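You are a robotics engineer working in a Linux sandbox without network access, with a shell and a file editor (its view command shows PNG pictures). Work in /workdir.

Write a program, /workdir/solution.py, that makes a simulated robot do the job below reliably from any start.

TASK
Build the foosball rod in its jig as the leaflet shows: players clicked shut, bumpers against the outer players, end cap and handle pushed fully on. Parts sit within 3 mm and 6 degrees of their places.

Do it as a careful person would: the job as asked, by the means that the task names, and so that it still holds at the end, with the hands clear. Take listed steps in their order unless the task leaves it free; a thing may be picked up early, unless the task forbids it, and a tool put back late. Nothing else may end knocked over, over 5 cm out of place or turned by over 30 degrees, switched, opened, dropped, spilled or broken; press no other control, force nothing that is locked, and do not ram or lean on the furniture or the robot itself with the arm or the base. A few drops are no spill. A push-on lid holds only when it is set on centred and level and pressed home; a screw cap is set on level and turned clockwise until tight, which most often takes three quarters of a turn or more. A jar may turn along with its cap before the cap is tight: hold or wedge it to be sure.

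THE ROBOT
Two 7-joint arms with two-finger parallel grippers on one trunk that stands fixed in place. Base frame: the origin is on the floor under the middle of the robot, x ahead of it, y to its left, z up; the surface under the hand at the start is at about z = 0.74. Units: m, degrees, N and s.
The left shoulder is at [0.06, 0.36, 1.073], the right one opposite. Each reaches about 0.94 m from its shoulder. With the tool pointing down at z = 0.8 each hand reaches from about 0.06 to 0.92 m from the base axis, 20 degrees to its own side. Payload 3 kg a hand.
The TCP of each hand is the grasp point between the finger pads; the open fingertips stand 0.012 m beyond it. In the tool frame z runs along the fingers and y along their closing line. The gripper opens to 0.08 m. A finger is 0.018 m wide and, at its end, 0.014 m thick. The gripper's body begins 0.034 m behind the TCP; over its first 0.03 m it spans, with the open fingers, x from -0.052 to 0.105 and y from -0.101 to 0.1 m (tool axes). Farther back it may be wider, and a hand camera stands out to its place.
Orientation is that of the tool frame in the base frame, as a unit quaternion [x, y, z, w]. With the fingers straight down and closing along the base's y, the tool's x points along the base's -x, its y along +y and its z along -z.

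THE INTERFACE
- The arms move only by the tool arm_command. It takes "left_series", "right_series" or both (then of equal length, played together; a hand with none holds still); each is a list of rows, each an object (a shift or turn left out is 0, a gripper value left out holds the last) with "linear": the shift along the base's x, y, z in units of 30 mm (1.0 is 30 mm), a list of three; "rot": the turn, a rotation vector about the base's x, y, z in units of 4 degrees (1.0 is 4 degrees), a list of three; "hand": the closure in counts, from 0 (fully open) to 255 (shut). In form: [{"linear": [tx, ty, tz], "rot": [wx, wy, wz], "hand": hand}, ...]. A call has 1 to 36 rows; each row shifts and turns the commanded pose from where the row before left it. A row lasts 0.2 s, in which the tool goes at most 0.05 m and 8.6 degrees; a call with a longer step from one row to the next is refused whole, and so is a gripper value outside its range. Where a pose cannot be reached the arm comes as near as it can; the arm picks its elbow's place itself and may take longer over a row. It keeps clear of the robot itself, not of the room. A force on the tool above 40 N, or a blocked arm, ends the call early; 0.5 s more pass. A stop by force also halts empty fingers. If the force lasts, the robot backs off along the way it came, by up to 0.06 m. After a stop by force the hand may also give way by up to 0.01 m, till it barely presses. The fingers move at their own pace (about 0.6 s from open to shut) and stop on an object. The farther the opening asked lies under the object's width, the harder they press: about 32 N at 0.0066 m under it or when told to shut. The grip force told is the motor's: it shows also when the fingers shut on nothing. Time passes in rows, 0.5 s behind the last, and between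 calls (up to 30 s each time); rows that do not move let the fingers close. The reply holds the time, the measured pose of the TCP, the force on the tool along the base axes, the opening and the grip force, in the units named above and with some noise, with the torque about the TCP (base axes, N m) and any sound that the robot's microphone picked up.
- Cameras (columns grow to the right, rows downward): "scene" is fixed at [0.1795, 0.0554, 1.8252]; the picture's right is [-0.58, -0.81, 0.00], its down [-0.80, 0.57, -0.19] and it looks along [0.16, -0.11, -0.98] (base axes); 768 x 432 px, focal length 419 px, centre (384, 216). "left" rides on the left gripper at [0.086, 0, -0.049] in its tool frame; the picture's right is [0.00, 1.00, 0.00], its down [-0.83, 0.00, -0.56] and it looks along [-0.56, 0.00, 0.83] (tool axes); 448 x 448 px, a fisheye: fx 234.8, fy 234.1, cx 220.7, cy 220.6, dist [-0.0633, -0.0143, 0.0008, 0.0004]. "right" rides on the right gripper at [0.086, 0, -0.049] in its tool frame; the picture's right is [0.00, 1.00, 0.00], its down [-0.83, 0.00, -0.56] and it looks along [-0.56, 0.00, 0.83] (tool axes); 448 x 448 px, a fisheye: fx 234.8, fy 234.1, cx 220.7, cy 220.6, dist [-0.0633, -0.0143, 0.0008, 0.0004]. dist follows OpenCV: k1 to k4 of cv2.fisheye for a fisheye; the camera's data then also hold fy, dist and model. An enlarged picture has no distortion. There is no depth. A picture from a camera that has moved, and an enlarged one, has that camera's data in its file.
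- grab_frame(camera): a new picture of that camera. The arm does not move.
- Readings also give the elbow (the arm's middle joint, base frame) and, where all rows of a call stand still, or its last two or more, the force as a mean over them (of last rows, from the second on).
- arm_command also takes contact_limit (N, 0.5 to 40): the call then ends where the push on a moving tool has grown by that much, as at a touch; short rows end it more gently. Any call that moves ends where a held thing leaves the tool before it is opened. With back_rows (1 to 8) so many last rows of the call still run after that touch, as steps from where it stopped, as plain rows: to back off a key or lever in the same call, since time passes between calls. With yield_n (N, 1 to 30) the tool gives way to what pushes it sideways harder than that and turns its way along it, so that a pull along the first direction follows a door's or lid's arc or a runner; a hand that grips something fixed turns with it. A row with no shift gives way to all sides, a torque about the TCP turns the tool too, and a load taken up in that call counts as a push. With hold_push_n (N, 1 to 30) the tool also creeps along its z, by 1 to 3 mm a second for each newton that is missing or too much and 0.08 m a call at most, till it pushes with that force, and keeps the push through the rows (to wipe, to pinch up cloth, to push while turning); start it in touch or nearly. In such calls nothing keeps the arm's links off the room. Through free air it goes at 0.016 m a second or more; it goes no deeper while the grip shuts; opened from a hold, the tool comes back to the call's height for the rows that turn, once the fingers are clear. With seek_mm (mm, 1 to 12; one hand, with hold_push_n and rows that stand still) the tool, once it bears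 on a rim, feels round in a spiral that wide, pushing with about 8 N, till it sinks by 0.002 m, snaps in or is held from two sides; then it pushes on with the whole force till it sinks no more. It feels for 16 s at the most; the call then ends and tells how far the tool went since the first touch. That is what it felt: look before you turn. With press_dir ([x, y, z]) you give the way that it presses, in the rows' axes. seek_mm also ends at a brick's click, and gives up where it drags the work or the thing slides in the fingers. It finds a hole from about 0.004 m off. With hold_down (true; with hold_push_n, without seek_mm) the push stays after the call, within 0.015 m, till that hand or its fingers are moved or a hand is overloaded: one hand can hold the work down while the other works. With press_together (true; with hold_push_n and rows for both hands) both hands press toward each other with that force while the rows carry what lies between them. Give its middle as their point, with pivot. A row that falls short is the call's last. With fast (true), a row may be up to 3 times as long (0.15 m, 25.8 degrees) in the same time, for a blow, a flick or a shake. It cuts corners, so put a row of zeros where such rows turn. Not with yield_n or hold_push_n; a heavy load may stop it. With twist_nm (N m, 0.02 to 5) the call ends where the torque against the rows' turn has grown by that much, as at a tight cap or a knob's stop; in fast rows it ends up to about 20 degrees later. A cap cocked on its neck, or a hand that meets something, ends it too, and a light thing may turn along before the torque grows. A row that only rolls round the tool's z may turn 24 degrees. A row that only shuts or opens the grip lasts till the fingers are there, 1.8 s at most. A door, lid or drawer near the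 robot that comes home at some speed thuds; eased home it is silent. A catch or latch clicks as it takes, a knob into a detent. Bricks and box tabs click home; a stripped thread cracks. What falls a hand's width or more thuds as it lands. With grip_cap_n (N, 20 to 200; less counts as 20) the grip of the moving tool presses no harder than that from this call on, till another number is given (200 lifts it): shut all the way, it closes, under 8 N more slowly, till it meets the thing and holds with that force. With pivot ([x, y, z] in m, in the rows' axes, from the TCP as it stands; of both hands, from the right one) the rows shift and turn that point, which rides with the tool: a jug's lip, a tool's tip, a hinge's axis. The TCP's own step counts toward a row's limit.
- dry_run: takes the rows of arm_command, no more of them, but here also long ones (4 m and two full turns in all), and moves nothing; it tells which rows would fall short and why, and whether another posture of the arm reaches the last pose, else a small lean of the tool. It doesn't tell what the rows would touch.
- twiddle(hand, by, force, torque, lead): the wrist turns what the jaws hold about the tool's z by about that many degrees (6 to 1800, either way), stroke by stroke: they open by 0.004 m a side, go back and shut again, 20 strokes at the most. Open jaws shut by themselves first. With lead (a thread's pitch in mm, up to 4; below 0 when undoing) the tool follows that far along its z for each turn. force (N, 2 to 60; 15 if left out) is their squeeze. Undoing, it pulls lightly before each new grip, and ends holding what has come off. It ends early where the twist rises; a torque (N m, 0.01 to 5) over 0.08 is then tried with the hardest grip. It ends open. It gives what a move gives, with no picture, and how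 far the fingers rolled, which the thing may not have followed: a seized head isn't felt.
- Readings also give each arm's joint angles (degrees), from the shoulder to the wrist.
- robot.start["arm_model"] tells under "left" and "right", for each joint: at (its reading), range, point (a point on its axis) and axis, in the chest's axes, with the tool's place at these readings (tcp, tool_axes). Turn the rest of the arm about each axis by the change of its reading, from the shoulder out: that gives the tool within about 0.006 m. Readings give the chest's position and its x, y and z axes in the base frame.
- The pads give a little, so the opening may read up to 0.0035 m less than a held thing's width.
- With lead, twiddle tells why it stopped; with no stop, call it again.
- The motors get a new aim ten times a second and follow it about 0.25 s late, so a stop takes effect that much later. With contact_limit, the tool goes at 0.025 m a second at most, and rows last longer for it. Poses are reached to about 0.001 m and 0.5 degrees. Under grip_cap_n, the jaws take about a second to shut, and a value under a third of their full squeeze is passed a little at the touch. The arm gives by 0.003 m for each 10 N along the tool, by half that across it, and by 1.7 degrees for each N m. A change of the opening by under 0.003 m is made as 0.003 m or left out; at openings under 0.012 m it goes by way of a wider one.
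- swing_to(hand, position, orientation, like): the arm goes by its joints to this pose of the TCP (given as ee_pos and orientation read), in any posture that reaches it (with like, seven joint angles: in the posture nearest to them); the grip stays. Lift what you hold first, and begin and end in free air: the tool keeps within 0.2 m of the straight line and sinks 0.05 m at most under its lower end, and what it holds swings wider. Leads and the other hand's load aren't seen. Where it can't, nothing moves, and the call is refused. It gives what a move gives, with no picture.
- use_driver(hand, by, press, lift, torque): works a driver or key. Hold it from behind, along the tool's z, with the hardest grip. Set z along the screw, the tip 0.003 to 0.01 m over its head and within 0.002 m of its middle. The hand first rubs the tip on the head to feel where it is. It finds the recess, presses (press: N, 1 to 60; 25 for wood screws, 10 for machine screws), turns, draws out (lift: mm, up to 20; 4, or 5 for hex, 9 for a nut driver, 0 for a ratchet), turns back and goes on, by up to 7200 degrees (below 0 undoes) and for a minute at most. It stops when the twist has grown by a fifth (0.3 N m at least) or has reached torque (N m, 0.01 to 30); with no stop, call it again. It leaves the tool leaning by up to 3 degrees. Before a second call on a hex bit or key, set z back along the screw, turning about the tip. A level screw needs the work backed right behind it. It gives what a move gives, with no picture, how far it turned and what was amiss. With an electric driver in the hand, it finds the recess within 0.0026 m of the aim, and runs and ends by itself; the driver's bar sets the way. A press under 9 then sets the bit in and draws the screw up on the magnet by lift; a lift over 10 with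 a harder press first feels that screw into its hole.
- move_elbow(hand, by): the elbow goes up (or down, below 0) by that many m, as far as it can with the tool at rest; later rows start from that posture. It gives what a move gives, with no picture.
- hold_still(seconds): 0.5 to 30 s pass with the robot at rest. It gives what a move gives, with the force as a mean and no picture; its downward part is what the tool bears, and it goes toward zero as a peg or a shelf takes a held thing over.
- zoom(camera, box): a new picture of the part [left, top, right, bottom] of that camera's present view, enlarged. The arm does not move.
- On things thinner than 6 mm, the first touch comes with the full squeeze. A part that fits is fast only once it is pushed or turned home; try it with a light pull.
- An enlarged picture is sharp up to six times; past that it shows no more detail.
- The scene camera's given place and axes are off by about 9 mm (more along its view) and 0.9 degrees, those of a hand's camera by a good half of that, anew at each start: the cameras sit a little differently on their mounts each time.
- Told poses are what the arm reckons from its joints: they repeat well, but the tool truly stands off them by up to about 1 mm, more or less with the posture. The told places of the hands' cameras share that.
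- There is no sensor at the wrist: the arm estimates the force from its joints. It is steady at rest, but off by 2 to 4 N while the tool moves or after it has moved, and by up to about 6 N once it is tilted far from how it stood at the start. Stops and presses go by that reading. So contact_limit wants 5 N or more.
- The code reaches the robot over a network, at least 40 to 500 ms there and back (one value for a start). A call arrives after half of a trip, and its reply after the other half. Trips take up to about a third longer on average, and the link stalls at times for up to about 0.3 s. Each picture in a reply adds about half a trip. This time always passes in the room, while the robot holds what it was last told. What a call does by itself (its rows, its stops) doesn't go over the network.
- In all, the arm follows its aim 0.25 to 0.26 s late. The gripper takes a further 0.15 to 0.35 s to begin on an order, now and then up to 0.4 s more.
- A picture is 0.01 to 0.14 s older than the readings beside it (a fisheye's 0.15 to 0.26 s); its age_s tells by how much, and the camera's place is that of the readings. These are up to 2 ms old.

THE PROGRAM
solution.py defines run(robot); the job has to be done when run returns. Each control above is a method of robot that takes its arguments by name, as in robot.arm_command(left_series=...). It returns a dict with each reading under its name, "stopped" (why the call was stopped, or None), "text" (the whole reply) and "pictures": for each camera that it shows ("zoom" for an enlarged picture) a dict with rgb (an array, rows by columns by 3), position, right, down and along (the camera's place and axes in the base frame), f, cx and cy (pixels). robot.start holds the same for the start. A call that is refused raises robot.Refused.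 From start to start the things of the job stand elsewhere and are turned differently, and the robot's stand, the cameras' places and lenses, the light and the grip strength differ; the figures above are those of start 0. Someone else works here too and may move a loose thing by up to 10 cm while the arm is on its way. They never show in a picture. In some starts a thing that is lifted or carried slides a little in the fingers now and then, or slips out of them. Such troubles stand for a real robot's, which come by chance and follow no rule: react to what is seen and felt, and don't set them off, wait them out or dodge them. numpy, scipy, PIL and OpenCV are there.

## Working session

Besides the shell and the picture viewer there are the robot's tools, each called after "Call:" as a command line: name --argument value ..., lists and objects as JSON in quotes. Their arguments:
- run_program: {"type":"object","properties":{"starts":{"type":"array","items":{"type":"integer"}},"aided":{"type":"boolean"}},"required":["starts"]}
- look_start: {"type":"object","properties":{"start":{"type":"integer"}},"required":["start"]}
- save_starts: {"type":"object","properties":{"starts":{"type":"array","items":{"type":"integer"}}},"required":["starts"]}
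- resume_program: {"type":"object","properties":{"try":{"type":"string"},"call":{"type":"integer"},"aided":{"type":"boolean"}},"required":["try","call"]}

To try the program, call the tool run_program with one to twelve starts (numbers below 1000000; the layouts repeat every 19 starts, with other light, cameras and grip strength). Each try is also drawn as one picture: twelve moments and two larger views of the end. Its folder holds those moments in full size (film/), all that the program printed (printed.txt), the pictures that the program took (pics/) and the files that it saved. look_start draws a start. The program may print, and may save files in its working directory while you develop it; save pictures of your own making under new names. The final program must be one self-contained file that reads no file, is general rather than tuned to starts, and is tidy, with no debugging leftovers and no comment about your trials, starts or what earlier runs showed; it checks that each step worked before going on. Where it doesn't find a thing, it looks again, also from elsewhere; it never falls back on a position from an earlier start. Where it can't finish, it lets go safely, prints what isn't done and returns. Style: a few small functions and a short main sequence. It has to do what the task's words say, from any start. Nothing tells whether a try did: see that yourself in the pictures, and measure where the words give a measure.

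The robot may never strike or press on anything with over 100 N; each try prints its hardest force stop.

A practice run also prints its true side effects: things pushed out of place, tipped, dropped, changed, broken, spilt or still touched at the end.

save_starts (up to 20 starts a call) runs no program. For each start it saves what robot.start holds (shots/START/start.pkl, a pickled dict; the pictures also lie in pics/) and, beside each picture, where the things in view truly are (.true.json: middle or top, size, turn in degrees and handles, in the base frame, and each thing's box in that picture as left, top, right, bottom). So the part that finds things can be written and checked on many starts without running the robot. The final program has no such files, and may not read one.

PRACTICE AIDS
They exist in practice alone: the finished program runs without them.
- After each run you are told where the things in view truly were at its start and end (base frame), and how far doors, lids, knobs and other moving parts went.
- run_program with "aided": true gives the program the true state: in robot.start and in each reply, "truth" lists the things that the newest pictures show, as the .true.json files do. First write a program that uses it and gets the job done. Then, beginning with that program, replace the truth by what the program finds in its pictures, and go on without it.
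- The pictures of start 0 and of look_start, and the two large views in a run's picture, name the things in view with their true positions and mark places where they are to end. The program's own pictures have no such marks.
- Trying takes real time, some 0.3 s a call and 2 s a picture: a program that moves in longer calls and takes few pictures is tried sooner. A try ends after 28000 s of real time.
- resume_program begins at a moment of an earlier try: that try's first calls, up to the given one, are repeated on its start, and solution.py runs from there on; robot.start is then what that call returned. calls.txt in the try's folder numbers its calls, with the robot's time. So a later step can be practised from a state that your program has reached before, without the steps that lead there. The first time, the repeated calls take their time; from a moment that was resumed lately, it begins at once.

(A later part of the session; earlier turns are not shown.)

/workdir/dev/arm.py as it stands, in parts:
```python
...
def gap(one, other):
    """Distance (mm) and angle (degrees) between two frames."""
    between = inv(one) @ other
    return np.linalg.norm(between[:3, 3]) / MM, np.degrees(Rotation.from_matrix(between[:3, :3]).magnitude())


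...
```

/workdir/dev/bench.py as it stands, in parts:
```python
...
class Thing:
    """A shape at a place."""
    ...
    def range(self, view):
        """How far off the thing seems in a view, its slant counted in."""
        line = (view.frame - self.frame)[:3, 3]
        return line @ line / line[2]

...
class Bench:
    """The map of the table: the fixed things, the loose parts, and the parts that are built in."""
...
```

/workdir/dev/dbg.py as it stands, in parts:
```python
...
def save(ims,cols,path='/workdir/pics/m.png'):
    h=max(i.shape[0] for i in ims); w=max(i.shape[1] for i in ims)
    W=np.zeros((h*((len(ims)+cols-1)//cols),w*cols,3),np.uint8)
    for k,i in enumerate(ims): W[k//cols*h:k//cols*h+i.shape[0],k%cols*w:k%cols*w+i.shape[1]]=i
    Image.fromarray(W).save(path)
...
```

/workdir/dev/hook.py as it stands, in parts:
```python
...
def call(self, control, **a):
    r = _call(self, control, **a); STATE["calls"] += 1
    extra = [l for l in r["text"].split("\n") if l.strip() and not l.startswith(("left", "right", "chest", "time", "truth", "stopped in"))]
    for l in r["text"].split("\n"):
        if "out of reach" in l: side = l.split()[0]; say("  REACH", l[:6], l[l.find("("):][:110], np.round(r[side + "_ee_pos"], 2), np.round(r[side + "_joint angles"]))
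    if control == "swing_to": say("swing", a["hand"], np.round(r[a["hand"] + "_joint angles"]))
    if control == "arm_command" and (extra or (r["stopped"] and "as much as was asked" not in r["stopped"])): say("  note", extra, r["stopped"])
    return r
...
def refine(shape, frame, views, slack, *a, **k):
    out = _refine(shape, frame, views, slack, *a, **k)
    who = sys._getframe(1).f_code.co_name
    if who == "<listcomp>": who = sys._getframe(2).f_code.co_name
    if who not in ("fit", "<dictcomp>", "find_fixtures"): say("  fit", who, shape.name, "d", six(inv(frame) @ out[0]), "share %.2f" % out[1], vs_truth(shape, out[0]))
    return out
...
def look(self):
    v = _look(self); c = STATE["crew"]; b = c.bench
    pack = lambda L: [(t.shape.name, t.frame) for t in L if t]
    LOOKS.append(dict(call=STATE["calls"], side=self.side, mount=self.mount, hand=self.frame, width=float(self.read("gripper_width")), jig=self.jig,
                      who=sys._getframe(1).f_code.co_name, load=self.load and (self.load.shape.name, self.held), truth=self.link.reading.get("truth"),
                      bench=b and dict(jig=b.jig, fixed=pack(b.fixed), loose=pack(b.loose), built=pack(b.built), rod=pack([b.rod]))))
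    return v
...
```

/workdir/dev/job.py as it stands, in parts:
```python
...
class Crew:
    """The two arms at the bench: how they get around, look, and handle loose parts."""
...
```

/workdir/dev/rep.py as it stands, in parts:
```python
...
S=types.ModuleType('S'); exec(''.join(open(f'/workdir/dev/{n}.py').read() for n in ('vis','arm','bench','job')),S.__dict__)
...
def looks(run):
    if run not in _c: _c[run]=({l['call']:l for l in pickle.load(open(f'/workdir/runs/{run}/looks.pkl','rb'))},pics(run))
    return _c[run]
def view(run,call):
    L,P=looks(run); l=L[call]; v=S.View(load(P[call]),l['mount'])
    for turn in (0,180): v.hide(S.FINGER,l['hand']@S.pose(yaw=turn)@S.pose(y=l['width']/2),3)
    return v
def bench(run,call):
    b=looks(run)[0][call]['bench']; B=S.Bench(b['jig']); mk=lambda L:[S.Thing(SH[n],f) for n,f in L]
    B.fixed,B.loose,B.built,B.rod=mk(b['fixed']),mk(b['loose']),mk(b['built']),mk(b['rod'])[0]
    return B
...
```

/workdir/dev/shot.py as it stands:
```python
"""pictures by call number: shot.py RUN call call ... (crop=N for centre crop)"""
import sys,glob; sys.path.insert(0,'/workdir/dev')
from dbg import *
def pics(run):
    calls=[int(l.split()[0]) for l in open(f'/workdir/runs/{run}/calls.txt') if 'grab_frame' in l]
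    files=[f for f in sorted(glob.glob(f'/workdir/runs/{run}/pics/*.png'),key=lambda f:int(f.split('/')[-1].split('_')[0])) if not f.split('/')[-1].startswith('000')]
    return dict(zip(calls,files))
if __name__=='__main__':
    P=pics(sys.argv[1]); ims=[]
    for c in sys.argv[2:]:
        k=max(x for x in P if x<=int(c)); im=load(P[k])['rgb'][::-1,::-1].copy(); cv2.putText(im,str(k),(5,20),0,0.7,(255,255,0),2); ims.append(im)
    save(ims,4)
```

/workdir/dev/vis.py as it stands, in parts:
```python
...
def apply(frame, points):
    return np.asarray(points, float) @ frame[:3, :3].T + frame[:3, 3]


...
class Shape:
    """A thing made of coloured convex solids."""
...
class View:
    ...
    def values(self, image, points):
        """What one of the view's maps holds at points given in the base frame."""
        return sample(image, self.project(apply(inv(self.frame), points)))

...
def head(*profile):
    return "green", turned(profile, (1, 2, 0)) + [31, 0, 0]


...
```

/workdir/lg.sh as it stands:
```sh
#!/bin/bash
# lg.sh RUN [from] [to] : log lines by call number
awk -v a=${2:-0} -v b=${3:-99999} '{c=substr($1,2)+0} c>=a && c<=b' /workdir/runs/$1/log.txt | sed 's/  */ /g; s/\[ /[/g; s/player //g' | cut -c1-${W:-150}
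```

```bash
cd /workdir && W=130 ./lg.sh 036_start4 425 560 | awk '!/look_at_load/ || !s[$1]++' | head -50
```

```text
[428 715s] feel 10 False l left [-0. -0.1 0. ] F [2.2 1.2 1.2]
[430 726s] feel 10 False l left [-0.5 0.1 0.1] F [-0.2 7. 0.6]
[436 734s] take bumper [186.8 -301. 12. 89.5 0. 0. ] right grip [0. -90.] open 38 slide [0. 0. 0.]
[442 747s] fit take bumper d [0.4 -0.2 0. -0.4 0. 0. ] share 0.67 err [-0.2 -0.5 0. ] yaw -0.3 tilt 90
[447 754s] feel 8 False r left [-0.3 -0.6 0. ] F [-1.8 0.8 -1.6]
[450 757s] note [] stopped in row 2 (right hand): the held thing left the tool; the commanded pose is now the measured one
[450 757s] PRINT bumpers: the part has left the fingers
[450 757s] recover 
[464 782s] new bumper [184.8 -387.1 12. 160.2 0. 0. ] err [-0.3 -0.2 1. ] yaw 38.2 tilt 0
[464 782s] take bumper [184.8 -387.1 12. 160.2 0. 0. ] right grip [-2. 180.] open 40 slide [0. 0. 0.]
[469 792s] fit take bumper d [1.2 -0.6 0. -5.5 0. 0. ] share 0.57 err [-1.5 0.3 1. ] yaw 33.3 tilt 0
[474 798s] feel 8 False r left [-0.3 -0.4 0.2] F [0.5 0.1 -0.5]
[477 802s] lay_down bumper [180. -380. 12. 90. 0. 0.]
[480 810s] feel 6 False r left [0.2 0.2 1. ] F [2.1 0.6 0.7]
[484 814s] take bumper [179.9 -382.7 12. 83.3 0. 0. ] right grip [-2. 0.] open 40 slide [0. 0. 0.]
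[489 825s] fit take bumper d [-1.3 -0.2 0. 5.6 0. 0. ] share 0.51 err [0.2 -1.7 1. ] yaw 34.6 tilt 0
[492 829s] feel 8 False r left [-0.3 -0.1 -0.2] F [2.4 -2.3 -0.6]
[500 842s] fit hold_rod rod d [0.3 -0.2 0. -0.5 0. 0. ] share 0.42 err [0.1 -1.2 0. ] yaw -0.5 tilt 90
[502 845s] feel 8 False l left [-0.3 0.5 0.7] F [0.3 0.3 -0.1]
[505 849s] fit look_at_load bumper d [-0.5 0.2 0.8 0. -0.5 0. ] share 0.64 err [-0.1 -3. 2.4] yaw 34.9 tilt 0
[505 849s] fit thread rod d [1.5 0.1 0. 0.1 0. 0. ] share 0.15 err [1.1 -1.2 0. ] yaw 0.1 tilt 90
[509 855s] feel 10 True r left [-13. 0.2 0.1] F [0.8 0.5 -2. ]
[511 856s] fit look_at_load bumper d [-1.6 0. -0.3 0.1 -0.3 -0. ] share 0.67 err [-0.1 -3. 1.9] yaw 43.1 tilt 0
[511 856s] fit thread rod d [-0.1 0.2 0. -0. 0. 0. ] share 0.20 err [1. -1. 1.] yaw 0.1 tilt 90
[513 860s] feel 10 True r left [-13.6 0.2 -0.4] F [1. -1.6 -0.5]
[518 865s] fit look_at_load bumper d [0.1 -0.1 -0. 0. -0.1 -0. ] share 0.67 err [-0.2 -1.9 1.8] yaw 43.1 tilt 1
[518 865s] fit thread rod d [0.1 0.1 0. -0. 0. 0. ] share 0.21 err [1. -0.9 1. ] yaw 0.1 tilt 90
[520 869s] feel 10 True r left [-13.5 0.1 0.1] F [1.2 -3.1 -1.9]
[525 873s] fit look_at_load bumper d [0.1 -0.3 -0.3 0. 0. 0. ] share 0.67 err [0.2 -1.8 1.3] yaw 44.0 tilt 1
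[525 873s] fit thread rod d [0.2 0.1 0. 0. 0. 0. ] share 0.15 err [1.3 -0.9 1. ] yaw 0.1 tilt 90
[527 877s] feel 10 True r left [-13.3 -0.2 0.3] F [1.5 -1.7 -1.7]
[532 882s] fit look_at_load bumper d [0.1 0.2 0.1 0. -0.2 -0. ] share 0.69 err [-0.2 -1.6 1.4] yaw 43.2 tilt 1
[532 882s] fit thread rod d [-0.1 0.1 0. -0. 0. 0. ] share 0.18 err [1.2 -0.8 1. ] yaw 0.1 tilt 90
[534 886s] feel 10 True r left [-13.6 0.2 0.1] F [0.6 -4.3 -1.6]
[537 888s] fit look_at_load bumper d [0.2 0.3 -0.1 0. -0.1 0. ] share 0.66 err [-0.5 -2.2 1.2] yaw 43.5 tilt 1
[537 888s] fit thread rod d [-0.1 0.2 0. -0. 0. 0. ] share 0.22 err [1.1 -0.5 1. ] yaw 0.1 tilt 90
[540 893s] feel 10 True r left [-13.5 0.2 -0. ] F [0.9 -2.4 -3.2]
[544 897s] fit look_at_load bumper d [-0.4 -0.2 0.1 0. -0.2 -0. ] share 0.64 err [-0. -2. 1.7] yaw 44.1 tilt 1
[544 897s] fit thread rod d [0.3 0.3 0. 0. 0. 0. ] share 0.27 err [1.4 -0.2 1. ] yaw 0.1 tilt 90
[546 901s] feel 10 True r left [-14.4 0.4 -0.4] F [1. -2.1 -0.5]
[547 902s] PRINT bumpers: the bumper does not go onto the rod
[547 902s] recover 
[551 910s] lay_down bumper [180.2 -384.5 12. 91.6 0. 0. ]
[554 917s] feel 6 False r left [0.8 0.3 1.8] F [-0.6 0.8 3.5]
```

```bash
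cd /workdir && W=135 ./lg.sh 036_start6 405 450 | awk '!/look_at_load/ || !s[$1]++' | head -24; echo; W=135 ./lg.sh 036_start6 145 235;
```

```text
[407 620s] take bumper [-121.2 -80.6 12. -90.4 0. 0. ] left grip [-2. 0.] open 40 slide [0. 0. 0.]
[413 633s] fit take bumper d [0.8 -0.4 0. 0.6 0. 0. ] share 0.66 err [0.1 -0.2 0. ] yaw -0.1 tilt 90
[415 636s] feel 8 False l left [-0.2 -0.3 -0.1] F [0.2 0.8 -0.4]
[423 648s] fit hold_rod rod d [-0.2 -0.8 0. -0.1 0. 0. ] share 0.64 err [-1.1 0.1 0. ] yaw 0.1 tilt 90
[425 651s] feel 8 False r left [0.1 0.2 0.1] F [0.6 0.7 0.2]
[427 654s] PRINT bumpers: the part has left the fingers
[427 654s] recover 
[443 680s] new bumper [5.2 422.6 12. -94.9 0. 0. ] err [0.6 0.5 1. ] yaw -12.6 tilt 180
[443 680s] take bumper [5.2 422.6 12. -94.9 0. 0. ] left grip [-2. 0.] open 40 slide [0. 0. 0.]
[448 688s] fit take bumper d [0. 0.1 0. -4. 0. 0. ] share 0.71 err [0.7 1.2 1. ] yaw -19.2 tilt 180

[145 244s] feel 8 False r left [0.2 0.3 -0.4] F [0. 0.8 1.3]
[148 248s] lay_down handle [120. -400. 15. 89.8 0. 0. ]
[151 254s] feel 6 False r left [0.3 0.4 0.4] F [1.4 1.9 1.1]
[155 257s] take end cap [49.9 317.8 15.5 -76.5 0. 0. ] left grip [0. 0.] open 37 slide [0. 0. 0.]
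[161 269s] fit take end cap d [-0.4 -0.4 0. 0.3 0. 0. ] share 0.67 err [0.4 0.4 -0.5] yaw -1.8 tilt 89
[163 271s] feel 8 False l left [-0.7 0.5 -0.4] F [-0.1 0.4 1.3]
[164 272s] PRINT making room for the rod: the fingers did not shut on the part
[164 272s] recover 
[170 279s] take end cap [49.7 318.3 15.5 -88. 0. 0. ] left grip [0. 0.] open 37 slide [0. 0. 0.]
[173 281s] gone end cap [49.7 318.3 15.5 -88. 0. 0. ]
[173 281s] gone bumper [55.1 230.6 17. -86.2 0. 0. ]
[173 281s] new end cap [35.8 252.4 10.5 -128.9 0. 0. ] err [15.9 -5.6 -1.5] yaw -36.7 tilt 93
[173 281s] PRINT making room for the rod: the end cap does not lie as expected
[173 281s] recover 
[184 297s] new bumper [91.5 189.8 12. -112.6 0. 0. ] err [2.9 0.1 1. ] yaw 24.6 tilt 180
[184 297s] take end cap [23.5 257. 10.5 179.5 0. 0. ] right grip [0. 0.] open 30 slide [0. 0. 0.]
[186 303s] swing left [92. 69. -110. 152. 62. 80. -60.]
[191 314s] fit take end cap d [0.1 0.1 0. 0.5 0. 0. ] share 0.58 err [2. 0.1 -0.5] yaw -1.2 tilt 90
[192 314s] REACH right (row 1: joint 1, 2 at its end (1 is at the shoulder); short by 0.009 m and 1.0 degrees) [0.43 0.11 0.78] [164. -
[192 314s] PRINT making room for the rod: the arm fell short
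[192 314s] recover 
[198 320s] take end cap [24. 257.1 10.5 179.6 0. 0. ] right grip [0. 0.] open 30 slide [0. 0. 0.]
[203 325s] fit take end cap d [-0.1 0.2 0. -0.8 0. 0. ] share 0.47 err [2.4 0.1 -0.5] yaw -0.2 tilt 90
[208 331s] REACH right (row 5: joint 1, 2 at its end (1 is at the shoulder); short by 0.004 m and 0.0 degrees) [0.43 0.11 0.76] [164. -
[208 331s] feel 8 True r left [0.3 2.7 3.5] F [1.1 -0.2 -0.6]
[208 331s] PRINT making room for the rod: the fingers met something on their way down
[208 331s] recover 
[214 336s] take end cap [24.4 257.1 10.5 -179.5 0. 0. ] left grip [0. 180.] open 30 slide [0. 0. 0.]
[216 347s] swing right [62. 52. -103. 140. 56. 70. -76.]
[221 354s] fit take end cap d [-0.9 -0.2 0. -0.5 0. 0. ] share 0.78 err [4.3 1.7 -0.5] yaw -0.9 tilt 90
[225 358s] feel 8 False l left [0.3 0.6 -0.1] F [-1.8 1.7 -0.5]
[228 361s] lay_down end cap [-40. 360. 10.5 -90.2 0. 0. ]
[231 369s] feel 6 True l left [0.6 -0.1 1.3] F [1. 0.8 0.1]
[235 372s] take bumper [13.8 -291.2 17. 89.4 0. 0. ] right grip [0. -90.] open 38 slide [0. 0. 0.]
```

```bash
cd /workdir && W=150 ./lg.sh 036_start13 296 345 | awk '!/look_at_load/ || !s[$1]++' | head -24; echo; W=150 ./lg.sh 036_start13 520 625 | grep -v look_at_load | grep -v "feel 8 False"| head -30; echo;  grep -B3 -A3 "over 40\|force limit\|exceed" runs/036_start16/log.txt | cut -c1-200 | head; grep "note" runs/036_start16/log.txt | cut -c1-200
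```

```text
[298 454s] fit take front d [-0.2 0.3 0. 0.1 0. 0. ] share 0.78 err [-0.2 0.7 0.5] yaw 0.2 tilt 0
[303 459s] feel 8 False r left [0.5 0.5 0.1] F [0.2 0.2 0.4]
[309 467s] fit look_at_load front d [0.9 0. -0.1 0.5 -1.1 -0.1] share 0.76 err [1.1 -0.2 -0.6] yaw -0.3 tilt 0
[309 467s] fit jig_in jig d [-0.7 -0.1 0.9 -0.1 0. 0. ] share 0.86 
[314 472s] feel 7 True r left [-0.6 -0.2 7. ] F [0.3 0.9 0. ]
[317 474s] fit look_at_load front d [0.1 0.2 -0.3 -0. -0.1 -0.1] share 0.76 err [0.6 -0. -0.7] yaw -0.1 tilt 1
[317 474s] fit jig_in jig d [-0.7 0.1 0.9 -0.2 0. 0. ] share 0.83 
[319 477s] feel 7 True r left [-0. -0.4 6.8] F [0.3 0.8 0.1]
[322 479s] fit look_at_load front d [0.5 -0.4 -0.5 0.1 -0. 0.1] share 0.75 err [1.1 -0.2 -0.7] yaw 0.4 tilt 1
[322 479s] fit jig_in jig d [-0.9 -0.6 -0.3 -0.1 0. 0. ] share 0.85 
[325 483s] feel 7 True r left [-0.2 0.2 7.5] F [0.6 -0.3 0.2]
[328 485s] fit look_at_load front d [-0.3 0.4 0.5 0. 0.1 -0.1] share 0.75 err [1.2 0.3 -0.8] yaw 0.4 tilt 1
[328 485s] fit jig_in jig d [-0.8 0.3 0.5 -0. 0. 0. ] share 0.86 
[331 488s] feel 7 True r left [0.2 0.4 7.2] F [0. -0.3 -0.4]
[331 488s] PRINT front: the front does not go into its place
[331 488s] recover 
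[334 492s] lay_down front [71.8 -359.6 0. -66.9 0. 0. ]
[337 499s] feel 6 False r left [-0.2 0.4 1.1] F [0.8 0.4 0.9]
[341 503s] take front [71. -358.6 0. -67. 0. 0. ] right grip [18. 0.] open 46 slide [0. 0. 0.]

[523 761s] fit thread rod d [0.6 0. 0. 0. 0. 0. ] share 0.23 err [0.8 1.2 0. ] yaw 0.1 tilt 90
[526 765s] feel 10 True r left [-11.8 0.5 0. ] F [0.1 -0.4 -1.3]
[528 766s] fit thread rod d [0.3 0. 0. 0. 0. 0. ] share 0.39 err [1.1 0.3 1. ] yaw 0.2 tilt 90
[533 773s] feel 10 True r left [-10.5 -0.1 0.3] F [0.1 -2.3 -0.7]
[538 776s] fit thread rod d [0.1 0. 0. 0. 0. 0. ] share 0.40 err [1.3 -0.7 1. ] yaw 0.2 tilt 90
[542 782s] feel 10 True r left [-10.9 0.4 0.3] F [0.4 -2.3 -1. ]
[546 785s] fit thread rod d [-0. -0. 0. -0. 0. 0.] share 0.46 err [1.2 -0.7 1. ] yaw 0.1 tilt 90
[548 789s] feel 10 True r left [-10.7 0.9 -0.3] F [-0.1 -1.7 -1.4]
[552 792s] fit thread rod d [-0.1 0. 0. -0. 0. 0. ] share 0.45 err [1.1 -0.7 1. ] yaw 0.1 tilt 90
[555 797s] feel 10 False r left [0.2 -0.1 0.1] F [-0.9 0. -0.7]
[556 800s] feel 10 False r left [-1.3 0.4 0.1] F [0.6 -3.6 -1.8]
[562 806s] press_home end cap
[573 826s] note ['heard: snap'] None
[573 826s] feel 35 True l left [-7.4 0.1 -0.4] F [-0.3 15.6 1.6] r left [-10.4 0.7 0.7] F [-0.1 -21.5 0. ]
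[575 829s] PRINT end cap and handle: they do not stop at their seats
[575 829s] recover 
[587 846s] new end cap [5.7 346.9 15.5 -86. 0. 0. ] err [2.3 -0.9 -3.5] yaw 0.1 tilt 90
[587 846s] take end cap [5.7 346.9 15.5 -86. 0. 0. ] left grip [0. 0.] open 37 slide [0. 15. 0.]
[592 856s] fit take end cap d [-0.1 -0.4 0. 0.1 0. 0. ] share 0.57 err [0.8 -1.8 -3.5] yaw -2.0 tilt 90
[597 862s] lay_down end cap [-60. 340. 10.5 -90.1 0. 0. ]
[600 868s] feel 6 False l left [0.4 0.4 0.4] F [1.5 -0.6 1.2]
[604 872s] take end cap [-60.1 341.4 10.5 -89.1 0. 0. ] left grip [0. 0.] open 37 slide [0. 0. 0.]
[609 878s] fit take end cap d [0.5 -0.3 0. -0.4 0. 0. ] share 0.70 err [1.4 -0.4 0.5] yaw 0.7 tilt 90
[619 892s] fit hold_rod rod d [-0.5 0.4 0. -0.4 0. 0. ] share 0.41 err [-0.4 -0.3 0. ] yaw -0.3 tilt 90
[625 898s] fit thread rod d [1.1 -0.3 0. -0.1 0. 0. ] share 0.87 err [2.3 -1. 1. ] yaw -0.1 tilt 90

[117 192s]   note ['stops so far: 1, the hardest at 40 N'] stopped in row 1 (left hand): the force on the tool passed its limit at 40 N (the readings are from after the stop); the commanded pose is no
[118 193s]   note ['stops so far: 1, the hardest at 40 N'] None
[119 194s]   note ['stops so far: 1, the hardest at 40 N'] None
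[121 196s]   note ['stops so far: 1, the hardest at 40 N'] None
[122 197s]   note ['stops so far: 1, the hardest at 40 N'] None
[124 200s]   note ['stops so far: 1, the hardest at 40 N'] None
[126 200s]   note ['stops so far: 1, the hardest at 40 N'] None
[127 202s]   note ['stops so far: 1, the hardest at 40 N'] None
[128 204s]   note ['stops so far: 1, the hardest at 40 N'] None
[129 205s]   note ['stops so far: 1, the hardest at 40 N'] None
[130 206s]   note ['stops so far: 1, the hardest at 40 N'] None
[131 210s]   note ['stops so far: 1, the hardest at 40 N'] None
[132 210s]   note ['stops so far: 1, the hardest at 40 N'] None
[134 211s]   note ['stops so far: 1, the hardest at 40 N'] None
[135 213s]   note ['stops so far: 1, the hardest at 40 N'] None
[136 215s]   note ['stops so far: 1, the hardest at 40 N'] None
[137 216s]   note ['stops so far: 1, the hardest at 40 N'] None
[138 217s]   note ['stops so far: 1, the hardest at 40 N'] None
[139 218s]   note ['stops so far: 1, the hardest at 40 N'] None
[141 222s]   note ['stops so far: 1, the hardest at 40 N'] None
[142 225s]   note ['stops so far: 1, the hardest at 40 N'] None
[143 226s]   note ['stops so far: 1, the hardest at 40 N'] None
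[145 228s]   note ['stops so far: 1, the hardest at 40 N'] None
[147 229s]   note ['stops so far: 1, the hardest at 40 N'] None
[148 230s]   note ['stops so far: 1, the hardest at 40 N'] None
[149 232s]   note ['stops so far: 1, the hardest at 40 N'] None
[150 234s]   note ['stops so far: 1, the hardest at 40 N'] None
[151 234s]   note ['stops so far: 1, the hardest at 40 N'] None
[152 236s]   note ['stops so far: 1, the hardest at 40 N'] None
[153 237s]   note ['stops so far: 1, the hardest at 40 N'] None
[154 238s]   note ['stops so far: 1, the hardest at 40 N'] None
[155 242s]   note ['stops so far: 1, the hardest at 40 N'] stopped in row 13 (right hand): the force on the tool changed by as much as was asked; the commanded pose now lies on the row's line, as far 
[156 243s]   note ['stops so far: 1, the hardest at 40 N'] None
[157 244s]   note ['stops so far: 1, the hardest at 40 N'] None
[158 245s]   note ['stops so far: 1, the hardest at 40 N'] None
[160 250s]   note ['stops so far: 1, the hardest at 40 N'] None
[161 253s]   note ['stops so far: 1, the hardest at 40 N'] None
[162 255s]   note ['stops so far: 1, the hardest at 40 N'] None
[164 257s]   note ['stops so far: 1, the hardest at 40 N'] None
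[166 258s]   note ['stops so far: 1, the hardest at 40 N'] None
[167 259s]   note ['stops so far: 1, the hardest at 40 N'] None
[168 260s]   note ['stops so far: 1, the hardest at 40 N'] None
[169 261s]   note ['stops so far: 1, the hardest at 40 N'] None
[170 263s]   note ['stops so far: 1, the hardest at 40 N'] None
[171 264s]   note ['stops so far: 1, the hardest at 40 N'] None
[172 265s]   note ['stops so far: 1, the hardest at 40 N'] None
[173 266s]   note ['stops so far: 1, the hardest at 40 N'] None
[174 267s]   note ['stops so far: 1, the hardest at 40 N'] None
[175 268s]   note ['stops so far: 1, the hardest at 40 N'] None
[176 269s]   note ['stops so far: 1, the hardest at 40 N'] None
[177 270s]   note ['stops so far: 1, the hardest at 40 N'] None
[179 272s]   note ['stops so far: 1, the hardest at 40 N'] None
[181 273s]   note ['stops so far: 1, the hardest at 40 N'] None
[182 274s]   note ['stops so far: 1, the hardest at 40 N'] None
[183 276s]   note ['stops so far: 1, the hardest at 40 N'] None
[184 277s]   note ['stops so far: 1, the hardest at 40 N'] None
[185 278s]   note ['stops so far: 1, the hardest at 40 N'] None
[186 279s]   note ['stops so far: 1, the hardest at 40 N'] None
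[187 280s]   note ['stops so far: 1, the hardest at 40 N'] None
[188 283s]   note ['stops so far: 1, the hardest at 40 N'] None
[189 285s]   note ['stops so far: 1, the hardest at 40 N'] None
[190 286s]   note ['stops so far: 1, the hardest at 40 N'] None
[191 286s]   note ['stops so far: 1, the hardest at 40 N'] None
[193 292s]   note ['stops so far: 1, the hardest at 40 N'] None
[194 295s]   note ['stops so far: 1, the hardest at 40 N'] None
[195 296s]   note ['stops so far: 1, the hardest at 40 N'] None
[197 298s]   note ['stops so far: 1, the hardest at 40 N'] None
[199 299s]   note ['stops so far: 1, the hardest at 40 N'] None
[200 300s]   note ['stops so far: 1, the hardest at 40 N'] None
[201 300s]   note ['stops so far: 1, the hardest at 40 N'] None
[202 301s]   note ['stops so far: 1, the hardest at 40 N'] None
[203 303s]   note ['stops so far: 1, the hardest at 40 N'] None
[204 304s]   note ['stops so far: 1, the hardest at 40 N'] None
[205 305s]   note ['stops so far: 1, the hardest at 40 N'] None
[206 306s]   note ['stops so far: 1, the hardest at 40 N'] None
[207 308s]   note ['stops so far: 1, the hardest at 40 N'] None
[208 309s]   note ['stops so far: 1, the hardest at 40 N'] None
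[209 312s]   note ['stops so far: 1, the hardest at 40 N'] stopped in row 12 (right hand): the force on the tool changed by as much as was asked; the commanded pose now lies on the row's line, as far 
[210 313s]   note ['stops so far: 1, the hardest at 40 N'] None
[211 314s]   note ['stops so far: 1, the hardest at 40 N'] None
[212 316s]   note ['stops so far: 1, the hardest at 40 N'] None
[214 320s]   note ['stops so far: 1, the hardest at 40 N'] None
[216 325s]   note ['stops so far: 1, the hardest at 40 N'] None
[217 326s]   note ['stops so far: 1, the hardest at 40 N'] None
[219 328s]   note ['stops so far: 1, the hardest at 40 N'] None
[221 329s]   note ['stops so far: 1, the hardest at 40 N'] None
[222 331s]   note ['stops so far: 1, the hardest at 40 N'] None
[223 332s]   note ['stops so far: 1, the hardest at 40 N'] None
[224 333s]   note ['stops so far: 1, the hardest at 40 N'] None
[225 334s]   note ['stops so far: 1, the hardest at 40 N'] None
[226 336s]   note ['stops so far: 1, the hardest at 40 N'] None
[227 337s]   note ['stops so far: 1, the hardest at 40 N'] None
[228 340s]   note ['stops so far: 1, the hardest at 40 N'] None
[229 341s]   note ['stops so far: 1, the hardest at 40 N'] None
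[230 342s]   note ['stops so far: 1, the hardest at 40 N'] None
[231 343s]   note ['stops so far: 1, the hardest at 40 N'] None
[233 347s]   note ['stops so far: 1, the hardest at 40 N'] None
[234 348s]   note ['stops so far: 1, the hardest at 40 N'] None
[235 348s]   note ['stops so far: 1, the hardest at 40 N'] None
[236 353s]   note ['stops so far: 1, the hardest at 40 N'] None
[237 353s]   note ['stops so far: 1, the hardest at 40 N'] None
[238 354s]   note ['stops so far: 1, the hardest at 40 N'] None
[241 356s]   note ['stops so far: 1, the hardest at 40 N'] None
[242 358s]   note ['stops so far: 1, the hardest at 40 N'] None
[243 359s]   note ['stops so far: 1, the hardest at 40 N'] None
[244 360s]   note ['stops so far: 1, the hardest at 40 N'] None
[245 361s]   note ['stops so far: 1, the hardest at 40 N'] None
[246 362s]   note ['stops so far: 1, the hardest at 40 N'] None
[247 364s]   note ['stops so far: 1, the hardest at 40 N'] None
[248 368s]   note ['stops so far: 1, the hardest at 40 N'] None
[249 368s]   note ['stops so far: 1, the hardest at 40 N'] None
[252 370s]   note ['stops so far: 1, the hardest at 40 N'] None
[253 371s]   note ['stops so far: 1, the hardest at 40 N'] None
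[254 372s]   note ['stops so far: 1, the hardest at 40 N'] None
[255 374s]   note ['stops so far: 1, the hardest at 40 N'] None
[256 377s]   note ['stops so far: 1, the hardest at 40 N'] None
[257 380s]   note ['stops so far: 1, the hardest at 40 N'] None
[258 381s]   note ['stops so far: 1, the hardest at 40 N'] None
[260 383s]   note ['stops so far: 1, the hardest at 40 N'] None
[262 384s]   note ['stops so far: 1, the hardest at 40 N'] None
[263 385s]   note ['stops so far: 1, the hardest at 40 N'] None
[264 386s]   note ['stops so far: 1, the hardest at 40 N'] None
[265 386s]   note ['stops so far: 1, the hardest at 40 N'] None
[266 388s]   note ['stops so far: 1, the hardest at 40 N'] None
[267 390s]   note ['stops so far: 1, the hardest at 40 N'] None
[268 391s]   note ['stops so far: 1, the hardest at 40 N'] None
[269 392s]   note ['stops so far: 1, the hardest at 40 N'] None
[270 397s]   note ['stops so far: 1, the hardest at 40 N'] None
[271 398s]   note ['stops so far: 1, the hardest at 40 N'] None
[273 399s]   note ['stops so far: 1, the hardest at 40 N'] None
[274 400s]   note ['stops so far: 1, the hardest at 40 N'] stopped in row 6 (right hand): the force on the tool changed by as much as was asked; the commanded pose now lies on the row's line, as far a
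[275 402s]   note ['stops so far: 1, the hardest at 40 N'] None
[276 403s]   note ['stops so far: 1, the hardest at 40 N'] None
[277 404s]   note ['stops so far: 1, the hardest at 40 N'] None
[278 405s]   note ['stops so far: 1, the hardest at 40 N'] None
[279 406s]   note ['stops so far: 1, the hardest at 40 N'] None
[280 409s]   note ['heard: snap', 'stops so far: 1, the hardest at 40 N'] None
[281 409s]   note ['stops so far: 1, the hardest at 40 N'] None
[282 413s]   note ['stops so far: 1, the hardest at 40 N'] None
[283 414s]   note ['stops so far: 1, the hardest at 40 N'] None
[285 416s]   note ['stops so far: 1, the hardest at 40 N'] None
[287 418s]   note ['stops so far: 1, the hardest at 40 N'] None
[288 419s]   note ['stops so far: 1, the hardest at 40 N'] None
[289 420s]   note ['stops so far: 1, the hardest at 40 N'] None
[290 421s]   note ['stops so far: 1, the hardest at 40 N'] None
[291 422s]   note ['stops so far: 1, the hardest at 40 N'] None
[292 423s]   note ['stops so far: 1, the hardest at 40 N'] None
[293 426s]   note ['stops so far: 1, the hardest at 40 N'] None
[294 427s]   note ['stops so far: 1, the hardest at 40 N'] None
[296 430s]   note ['stops so far: 1, the hardest at 40 N'] None
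[297 431s]   note ['stops so far: 1, the hardest at 40 N'] None
[299 433s]   note ['stops so far: 1, the hardest at 40 N'] None
[301 434s]   note ['stops so far: 1, the hardest at 40 N'] None
[302 436s]   note ['stops so far: 1, the hardest at 40 N'] None
[303 437s]   note ['stops so far: 1, the hardest at 40 N'] None
[304 438s]   note ['stops so far: 1, the hardest at 40 N'] None
[305 439s]   note ['stops so far: 1, the hardest at 40 N'] None
[306 443s]   note ['stops so far: 1, the hardest at 40 N'] None
[307 444s]   note ['stops so far: 1, the hardest at 40 N'] None
[309 445s]   note ['stops so far: 1, the hardest at 40 N'] None
[310 446s]   note ['stops so far: 1, the hardest at 40 N'] None
[311 448s]   note ['stops so far: 1, the hardest at 40 N'] stopped in row 6 (right hand): the force on the tool changed by as much as was asked; the commanded pose now lies on the row's line, as far a
[312 449s]   note ['stops so far: 1, the hardest at 40 N'] None
[313 450s]   note ['stops so far: 1, the hardest at 40 N'] None
[314 451s]   note ['stops so far: 1, the hardest at 40 N'] None
[315 452s]   note ['stops so far: 1, the hardest at 40 N'] None
[316 453s]   note ['stops so far: 1, the hardest at 40 N'] None
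[317 456s]   note ['heard: snap', 'stops so far: 1, the hardest at 40 N'] stopped in row 11 (right hand): the force on the tool changed by as much as was asked; the commanded pose now lies on the row'
[318 457s]   note ['stops so far: 1, the hardest at 40 N'] None
[319 460s]   note ['stops so far: 1, the hardest at 40 N'] None
[320 461s]   note ['stops so far: 1, the hardest at 40 N'] None
[322 463s]   note ['stops so far: 1, the hardest at 40 N'] None
[324 464s]   note ['stops so far: 1, the hardest at 40 N'] None
[325 466s]   note ['stops so far: 1, the hardest at 40 N'] None
[326 467s]   note ['stops so far: 1, the hardest at 40 N'] None
[327 469s]   note ['stops so far: 1, the hardest at 40 N'] None
[328 470s]   note ['stops so far: 1, the hardest at 40 N'] None
[329 471s]   note ['stops so far: 1, the hardest at 40 N'] None
[330 472s]   note ['stops so far: 1, the hardest at 40 N'] None
[331 475s]   note ['stops so far: 1, the hardest at 40 N'] stopped in row 12 (right hand): the force on the tool changed by as much as was asked; the commanded pose now lies on the row's line, as far 
[332 477s]   note ['stops so far: 1, the hardest at 40 N'] None
[333 478s]   note ['stops so far: 1, the hardest at 40 N'] None
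[334 479s]   note ['stops so far: 1, the hardest at 40 N'] None
[336 481s]   note ['stops so far: 1, the hardest at 40 N'] None
[337 482s]   note ['stops so far: 1, the hardest at 40 N'] None
[339 484s]   note ['stops so far: 1, the hardest at 40 N'] None
[341 486s]   note ['stops so far: 1, the hardest at 40 N'] None
[342 487s]   note ['stops so far: 1, the hardest at 40 N'] None
[343 488s]   note ['stops so far: 1, the hardest at 40 N'] None
[344 489s]   note ['stops so far: 1, the hardest at 40 N'] None
[345 490s]   note ['stops so far: 1, the hardest at 40 N'] None
[346 492s]   note ['stops so far: 1, the hardest at 40 N'] None
[347 493s]   note ['stops so far: 1, the hardest at 40 N'] None
[349 494s]   note ['stops so far: 1, the hardest at 40 N'] None
[350 496s]   note ['stops so far: 1, the hardest at 40 N'] stopped in row 5 (right hand): the force on the tool changed by as much as was asked; the commanded pose now lies on the row's line, as far a
[351 497s]   note ['stops so far: 1, the hardest at 40 N'] None
[352 497s]   note ['stops so far: 1, the hardest at 40 N'] None
[354 498s]   note ['stops so far: 1, the hardest at 40 N'] None
[355 500s]   note ['stops so far: 1, the hardest at 40 N'] stopped in row 4 (right hand): the force on the tool changed by as much as was asked; the commanded pose now lies on the row's line, as far a
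[356 501s]   note ['stops so far: 1, the hardest at 40 N'] None
[357 502s]   note ['stops so far: 1, the hardest at 40 N'] None
[359 503s]   note ['stops so far: 1, the hardest at 40 N'] None
[360 505s]   note ['stops so far: 1, the hardest at 40 N'] stopped in row 6 (right hand): the force on the tool changed by as much as was asked; the commanded pose now lies on the row's line, as far a
[361 506s]   note ['stops so far: 1, the hardest at 40 N'] None
[362 507s]   note ['stops so far: 1, the hardest at 40 N'] None
[363 508s]   note ['stops so far: 1, the hardest at 40 N'] None
[364 509s]   note ['stops so far: 1, the hardest at 40 N'] None
[365 510s]   note ['stops so far: 1, the hardest at 40 N'] None
[366 513s]   note ['heard: snap', 'stops so far: 1, the hardest at 40 N'] stopped in row 12 (right hand): the force on the tool changed by as much as was asked; the commanded pose now lies on the row'
[367 514s]   note ['stops so far: 1, the hardest at 40 N'] None
[368 517s]   note ['stops so far: 1, the hardest at 40 N'] None
[370 522s]   note ['stops so far: 1, the hardest at 40 N'] None
[371 523s]   note ['stops so far: 1, the hardest at 40 N'] None
[373 526s]   note ['stops so far: 1, the hardest at 40 N'] None
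[375 527s]   note ['stops so far: 1, the hardest at 40 N'] None
[376 528s]   note ['stops so far: 1, the hardest at 40 N'] None
[377 530s]   note ['stops so far: 1, the hardest at 40 N'] None
[378 531s]   note ['stops so far: 1, the hardest at 40 N'] None
[379 532s]   note ['stops so far: 1, the hardest at 40 N'] None
[380 534s]   note ['stops so far: 1, the hardest at 40 N'] None
[381 537s]   note ['stops so far: 1, the hardest at 40 N'] None
[382 539s]   note ['stops so far: 1, the hardest at 40 N'] None
[383 539s]   note ['stops so far: 1, the hardest at 40 N'] None
[385 540s]   note ['stops so far: 1, the hardest at 40 N'] None
[386 542s]   note ['stops so far: 1, the hardest at 40 N'] None
[387 543s]   note ['stops so far: 1, the hardest at 40 N'] None
[388 545s]   note ['stops so far: 1, the hardest at 40 N'] None
[389 546s]   note ['stops so far: 1, the hardest at 40 N'] None
[390 546s]   note ['stops so far: 1, the hardest at 40 N'] None
[392 548s]   note ['stops so far: 1, the hardest at 40 N'] None
[393 549s]   note ['stops so far: 1, the hardest at 40 N'] None
[394 550s]   note ['stops so far: 1, the hardest at 40 N'] None
[395 552s]   note ['stops so far: 1, the hardest at 40 N'] None
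[396 560s]   note ['stops so far: 1, the hardest at 40 N'] None
[397 562s]   note ['stops so far: 1, the hardest at 40 N'] None
[398 564s]   note ['stops so far: 1, the hardest at 40 N'] None
[399 565s]   note ['stops so far: 1, the hardest at 40 N'] None
[400 567s]   note ['stops so far: 1, the hardest at 40 N'] None
[401 568s]   note ['stops so far: 1, the hardest at 40 N'] None
[402 569s]   note ['stops so far: 1, the hardest at 40 N'] None
[403 570s]   note ['stops so far: 1, the hardest at 40 N'] None
[404 574s]   note ['stops so far: 1, the hardest at 40 N'] None
[405 576s]   note ['stops so far: 1, the hardest at 40 N'] None
[406 577s]   note ['stops so far: 1, the hardest at 40 N'] None
[408 579s]   note ['stops so far: 1, the hardest at 40 N'] None
[410 580s]   note ['stops so far: 1, the hardest at 40 N'] None
[411 581s]   note ['stops so far: 1, the hardest at 40 N'] None
[412 582s]   note ['stops so far: 1, the hardest at 40 N'] None
[413 584s]   note ['stops so far: 1, the hardest at 40 N'] None
[414 585s]   note ['stops so far: 1, the hardest at 40 N'] None
[415 586s]   note ['stops so far: 1, the hardest at 40 N'] None
[416 588s]   note ['stops so far: 1, the hardest at 40 N'] None
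[417 591s]   note ['stops so far: 1, the hardest at 40 N'] None
[418 592s]   note ['stops so far: 1, the hardest at 40 N'] None
[419 593s]   note ['stops so far: 1, the hardest at 40 N'] None
[421 594s]   note ['stops so far: 1, the hardest at 40 N'] None
[422 594s]   note ['stops so far: 1, the hardest at 40 N'] None
[423 595s]   note ['stops so far: 1, the hardest at 40 N'] None
[424 597s]   note ['stops so far: 1, the hardest at 40 N'] None
[425 598s]   note ['stops so far: 1, the hardest at 40 N'] None
[426 600s]   note ['stops so far: 1, the hardest at 40 N'] None
[428 601s]   note ['stops so far: 1, the hardest at 40 N'] None
[429 603s]   note ['stops so far: 1, the hardest at 40 N'] None
[430 611s]   note ['stops so far: 1, the hardest at 40 N'] None
[431 614s]   note ['stops so far: 1, the hardest at 40 N'] None
[432 616s]   note ['stops so far: 1, the hardest at 40 N'] None
[433 616s]   note ['stops so far: 1, the hardest at 40 N'] None
[434 617s]   note ['stops so far: 1, the hardest at 40 N'] None
[435 619s]   note ['stops so far: 1, the hardest at 40 N'] None
[436 620s]   note ['stops so far: 1, the hardest at 40 N'] None
[437 621s]   note ['stops so far: 1, the hardest at 40 N'] None
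[438 622s]   note ['stops so far: 1, the hardest at 40 N'] None
[439 623s]   note ['stops so far: 1, the hardest at 40 N'] None
[440 624s]   note ['stops so far: 1, the hardest at 40 N'] None
[441 626s]   note ['stops so far: 1, the hardest at 40 N'] None
[442 627s]   note ['stops so far: 1, the hardest at 40 N'] None
[443 628s]   note ['stops so far: 1, the hardest at 40 N'] None
[444 629s]   note ['stops so far: 1, the hardest at 40 N'] None
[445 630s]   note ['stops so far: 1, the hardest at 40 N'] None
[446 631s]   note ['stops so far: 1, the hardest at 40 N'] None
[447 633s]   note ['stops so far: 1, the hardest at 40 N'] None
[448 634s]   note ['stops so far: 1, the hardest at 40 N'] None
[449 637s]   note ['stops so far: 1, the hardest at 40 N'] None
[450 639s]   note ['stops so far: 1, the hardest at 40 N'] None
[451 640s]   note ['stops so far: 1, the hardest at 40 N'] None
[452 644s]   note ['stops so far: 1, the hardest at 40 N'] None
[453 646s]   note ['stops so far: 1, the hardest at 40 N'] None
[454 647s]   note ['stops so far: 1, the hardest at 40 N'] None
[456 649s]   note ['stops so far: 1, the hardest at 40 N'] None
[458 650s]   note ['stops so far: 1, the hardest at 40 N'] None
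[459 651s]   note ['stops so far: 1, the hardest at 40 N'] None
[460 652s]   note ['stops so far: 1, the hardest at 40 N'] None
[461 653s]   note ['stops so far: 1, the hardest at 40 N'] None
[462 655s]   note ['stops so far: 1, the hardest at 40 N'] None
[463 656s]   note ['stops so far: 1, the hardest at 40 N'] None
[464 657s]   note ['stops so far: 1, the hardest at 40 N'] None
[465 658s]   note ['stops so far: 1, the hardest at 40 N'] None
[466 660s]   note ['stops so far: 1, the hardest at 40 N'] None
[467 663s]   note ['stops so far: 1, the hardest at 40 N'] None
[468 665s]   note ['stops so far: 1, the hardest at 40 N'] None
[469 665s]   note ['stops so far: 1, the hardest at 40 N'] None
[471 666s]   note ['stops so far: 1, the hardest at 40 N'] None
[472 668s]   note ['stops so far: 1, the hardest at 40 N'] None
[473 669s]   note ['stops so far: 1, the hardest at 40 N'] None
[474 670s]   note ['stops so far: 1, the hardest at 40 N'] None
[475 671s]   note ['stops so far: 1, the hardest at 40 N'] None
[477 673s]   note ['stops so far: 1, the hardest at 40 N'] None
[478 673s]   note ['stops so far: 1, the hardest at 40 N'] None
[479 676s]   note ['stops so far: 1, the hardest at 40 N'] None
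[480 677s]   note ['stops so far: 1, the hardest at 40 N'] None
[481 678s]   note ['stops so far: 1, the hardest at 40 N'] None
[482 679s]   note ['stops so far: 1, the hardest at 40 N'] None
[483 680s]   note ['stops so far: 1, the hardest at 40 N'] None
[484 681s]   note ['stops so far: 1, the hardest at 40 N'] None
[485 682s]   note ['stops so far: 1, the hardest at 40 N'] None
[486 683s]   note ['stops so far: 1, the hardest at 40 N'] None
[487 687s]   note ['stops so far: 1, the hardest at 40 N'] None
[488 690s]   note ['stops so far: 1, the hardest at 40 N'] None
[489 691s]   note ['stops so far: 1, the hardest at 40 N'] None
[491 693s]   note ['stops so far: 1, the hardest at 40 N'] None
[493 694s]   note ['stops so far: 1, the hardest at 40 N'] None
[494 694s]   note ['stops so far: 1, the hardest at 40 N'] None
[495 695s]   note ['stops so far: 1, the hardest at 40 N'] None
[496 696s]   note ['stops so far: 1, the hardest at 40 N'] None
[497 698s]   note ['stops so far: 1, the hardest at 40 N'] None
[498 699s]   note ['stops so far: 1, the hardest at 40 N'] None
[499 700s]   note ['stops so far: 1, the hardest at 40 N'] None
[500 701s]   note ['stops so far: 1, the hardest at 40 N'] None
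[501 703s]   note ['stops so far: 1, the hardest at 40 N'] None
[502 707s]   note ['stops so far: 1, the hardest at 40 N'] None
[503 708s]   note ['stops so far: 1, the hardest at 40 N'] None
[504 709s]   note ['stops so far: 1, the hardest at 40 N'] None
[506 710s]   note ['stops so far: 1, the hardest at 40 N'] None
[507 711s]   note ['stops so far: 1, the hardest at 40 N'] None
[508 712s]   note ['stops so far: 1, the hardest at 40 N'] None
[509 712s]   note ['stops so far: 1, the hardest at 40 N'] None
[510 714s]   note ['stops so far: 1, the hardest at 40 N'] None
[511 715s]   note ['stops so far: 1, the hardest at 40 N'] None
[512 717s]   note ['stops so far: 1, the hardest at 40 N'] None
[513 718s]   note ['stops so far: 1, the hardest at 40 N'] None
[514 718s]   note ['stops so far: 1, the hardest at 40 N'] None
[515 719s]   note ['stops so far: 1, the hardest at 40 N'] None
[517 720s]   note ['stops so far: 1, the hardest at 40 N'] None
[518 723s]   note ['stops so far: 1, the hardest at 40 N'] None
[519 726s]   note ['stops so far: 1, the hardest at 40 N'] None
[520 728s]   note ['stops so far: 1, the hardest at 40 N'] None
[521 729s]   note ['stops so far: 1, the hardest at 40 N'] None
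[522 730s]   note ['stops so far: 1, the hardest at 40 N'] None
[523 731s]   note ['stops so far: 1, the hardest at 40 N'] None
[524 732s]   note ['stops so far: 1, the hardest at 40 N'] None
[525 733s]   note ['stops so far: 1, the hardest at 40 N'] None
[526 735s]   note ['stops so far: 1, the hardest at 40 N'] None
[527 736s]   note ['stops so far: 1, the hardest at 40 N'] None
[528 737s]   note ['stops so far: 1, the hardest at 40 N'] None
[529 739s]   note ['stops so far: 1, the hardest at 40 N'] None
[530 740s]   note ['stops so far: 1, the hardest at 40 N'] None
[531 742s]   note ['stops so far: 1, the hardest at 40 N'] None
[532 743s]   note ['stops so far: 1, the hardest at 40 N'] None
[533 744s]   note ['stops so far: 1, the hardest at 40 N'] None
[534 746s]   note ['stops so far: 1, the hardest at 40 N'] None
[535 747s]   note ['stops so far: 1, the hardest at 40 N'] None
[536 751s]   note ['heard: snap', 'stops so far: 1, the hardest at 40 N'] None
[537 752s]   note ['stops so far: 1, the hardest at 40 N'] None
[538 753s]   note ['stops so far: 1, the hardest at 40 N'] None
[539 756s]   note ['stops so far: 1, the hardest at 40 N'] None
[540 757s]   note ['stops so far: 1, the hardest at 40 N'] None
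[541 758s]   note ['stops so far: 1, the hardest at 40 N'] None
[542 760s]   note ['stops so far: 1, the hardest at 40 N'] None
[543 761s]   note ['stops so far: 1, the hardest at 40 N'] None
[544 763s]   note ['stops so far: 1, the hardest at 40 N'] None
[545 764s]   note ['stops so far: 1, the hardest at 40 N'] None
[546 766s]   note ['stops so far: 1, the hardest at 40 N'] None
[547 767s]   note ['stops so far: 1, the hardest at 40 N'] None
[548 769s]   note ['stops so far: 1, the hardest at 40 N'] None
[549 772s]   note ['stops so far: 1, the hardest at 40 N'] None
[550 774s]   note ['stops so far: 1, the hardest at 40 N'] None
[551 775s]   note ['stops so far: 1, the hardest at 40 N'] None
[552 776s]   note ['stops so far: 1, the hardest at 40 N'] None
[553 777s]   note ['stops so far: 1, the hardest at 40 N'] None
[554 778s]   note ['stops so far: 1, the hardest at 40 N'] None
[555 779s]   note ['stops so far: 1, the hardest at 40 N'] None
[556 780s]   note ['stops so far: 1, the hardest at 40 N'] None
[557 781s]   note ['stops so far: 1, the hardest at 40 N'] None
[558 785s]   note ['stops so far: 1, the hardest at 40 N'] None
[559 788s]   note ['stops so far: 1, the hardest at 40 N'] None
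```

```bash
cd /workdir
sed -i 's/"truth", "stopped in"))/"truth", "stopped in", "stops so far"))/' dev/hook.py; sed -i '/stops so far: 1, the hardest at 40 N.\] None/d' runs/036_start16/log.txt; W=170 ./lg.sh 036_start16 104 128 | head -14; sed -n 112,119p runs/036_start16/calls.txt | tr '\n' ';'
```

```text
[107 172s] fit take back d [1.3 0.4 0. -0.2 0. 0. ] share 0.72 err [-0.5 -1.7 0. ] yaw -0.3 tilt 0
[109 174s] feel 8 False l left [-0.1 -0.5 -0.3] F [0.8 1.8 0.7]
[112 178s] lay_down back [100. 320. 0. 89.7 0. 0. ]
[116 191s] feel 6 False l left [0.9 -0.4 0.9] F [-1. 1.2 -0.2]
[117 192s] note ['stops so far: 1, the hardest at 40 N'] stopped in row 1 (left hand): the force on the tool passed its limit at 40 N (the readings are from after the sto
[120 194s] take back [101. 318.5 0. 89.7 0. 0. ] left grip [2.5 0. ] open 46 slide [0. 0. 0.]
[125 200s] fit take back d [0.9 0.5 0. -0. 0. 0. ] share 0.69 err [0.7 0.7 0. ] yaw 0.1 tilt 0
[127 202s] feel 8 False l left [-0.1 -0.1 -0.1] F [-0.8 0.1 -0.5]
112 178.4 s arm_command;113 186.3 s arm_command;114 187.3 s arm_command;115 188.3 s arm_command;116 191.3 s arm_command;117 192.3 s arm_command;118 193.1 s arm_command;119 194.1 s arm_command;
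```

```bash
cd /workdir
cat > /tmp/peg.py <<'E'
import sys; sys.path.insert(0,'/workdir/dev')
from rep import *
ims=[]
for run in ('036_start1','036_start13','036_start15'):
    L,P=looks(run)
    for c,l in L.items():
        if l['who']=='confirm':
            v=view(run,c); t=min((t for t in bench(run,c).loose if t.shape is S.BACK),key=lambda t:S.gap(t.frame,l['hand'])[0])
            F=S.refine(S.BACK,t.frame,[v],(2,2,2,2,2,3))[0]
            for z in (11,16):
                g=np.moveaxis(np.mgrid[-30:30:0.2,-15:15:0.2,z:z+.1][...,0],0,-1)*S.MM
                im=v.values(v.rgb,S.apply(F,g)).astype('u1')
                for x in range(0,300,50): cv2.line(im,(0,x),(20,x),(255,0,0))
                ims.append(im)
            break
save(ims,6)
E
python /tmp/peg.py
```

```text
(no output)
```

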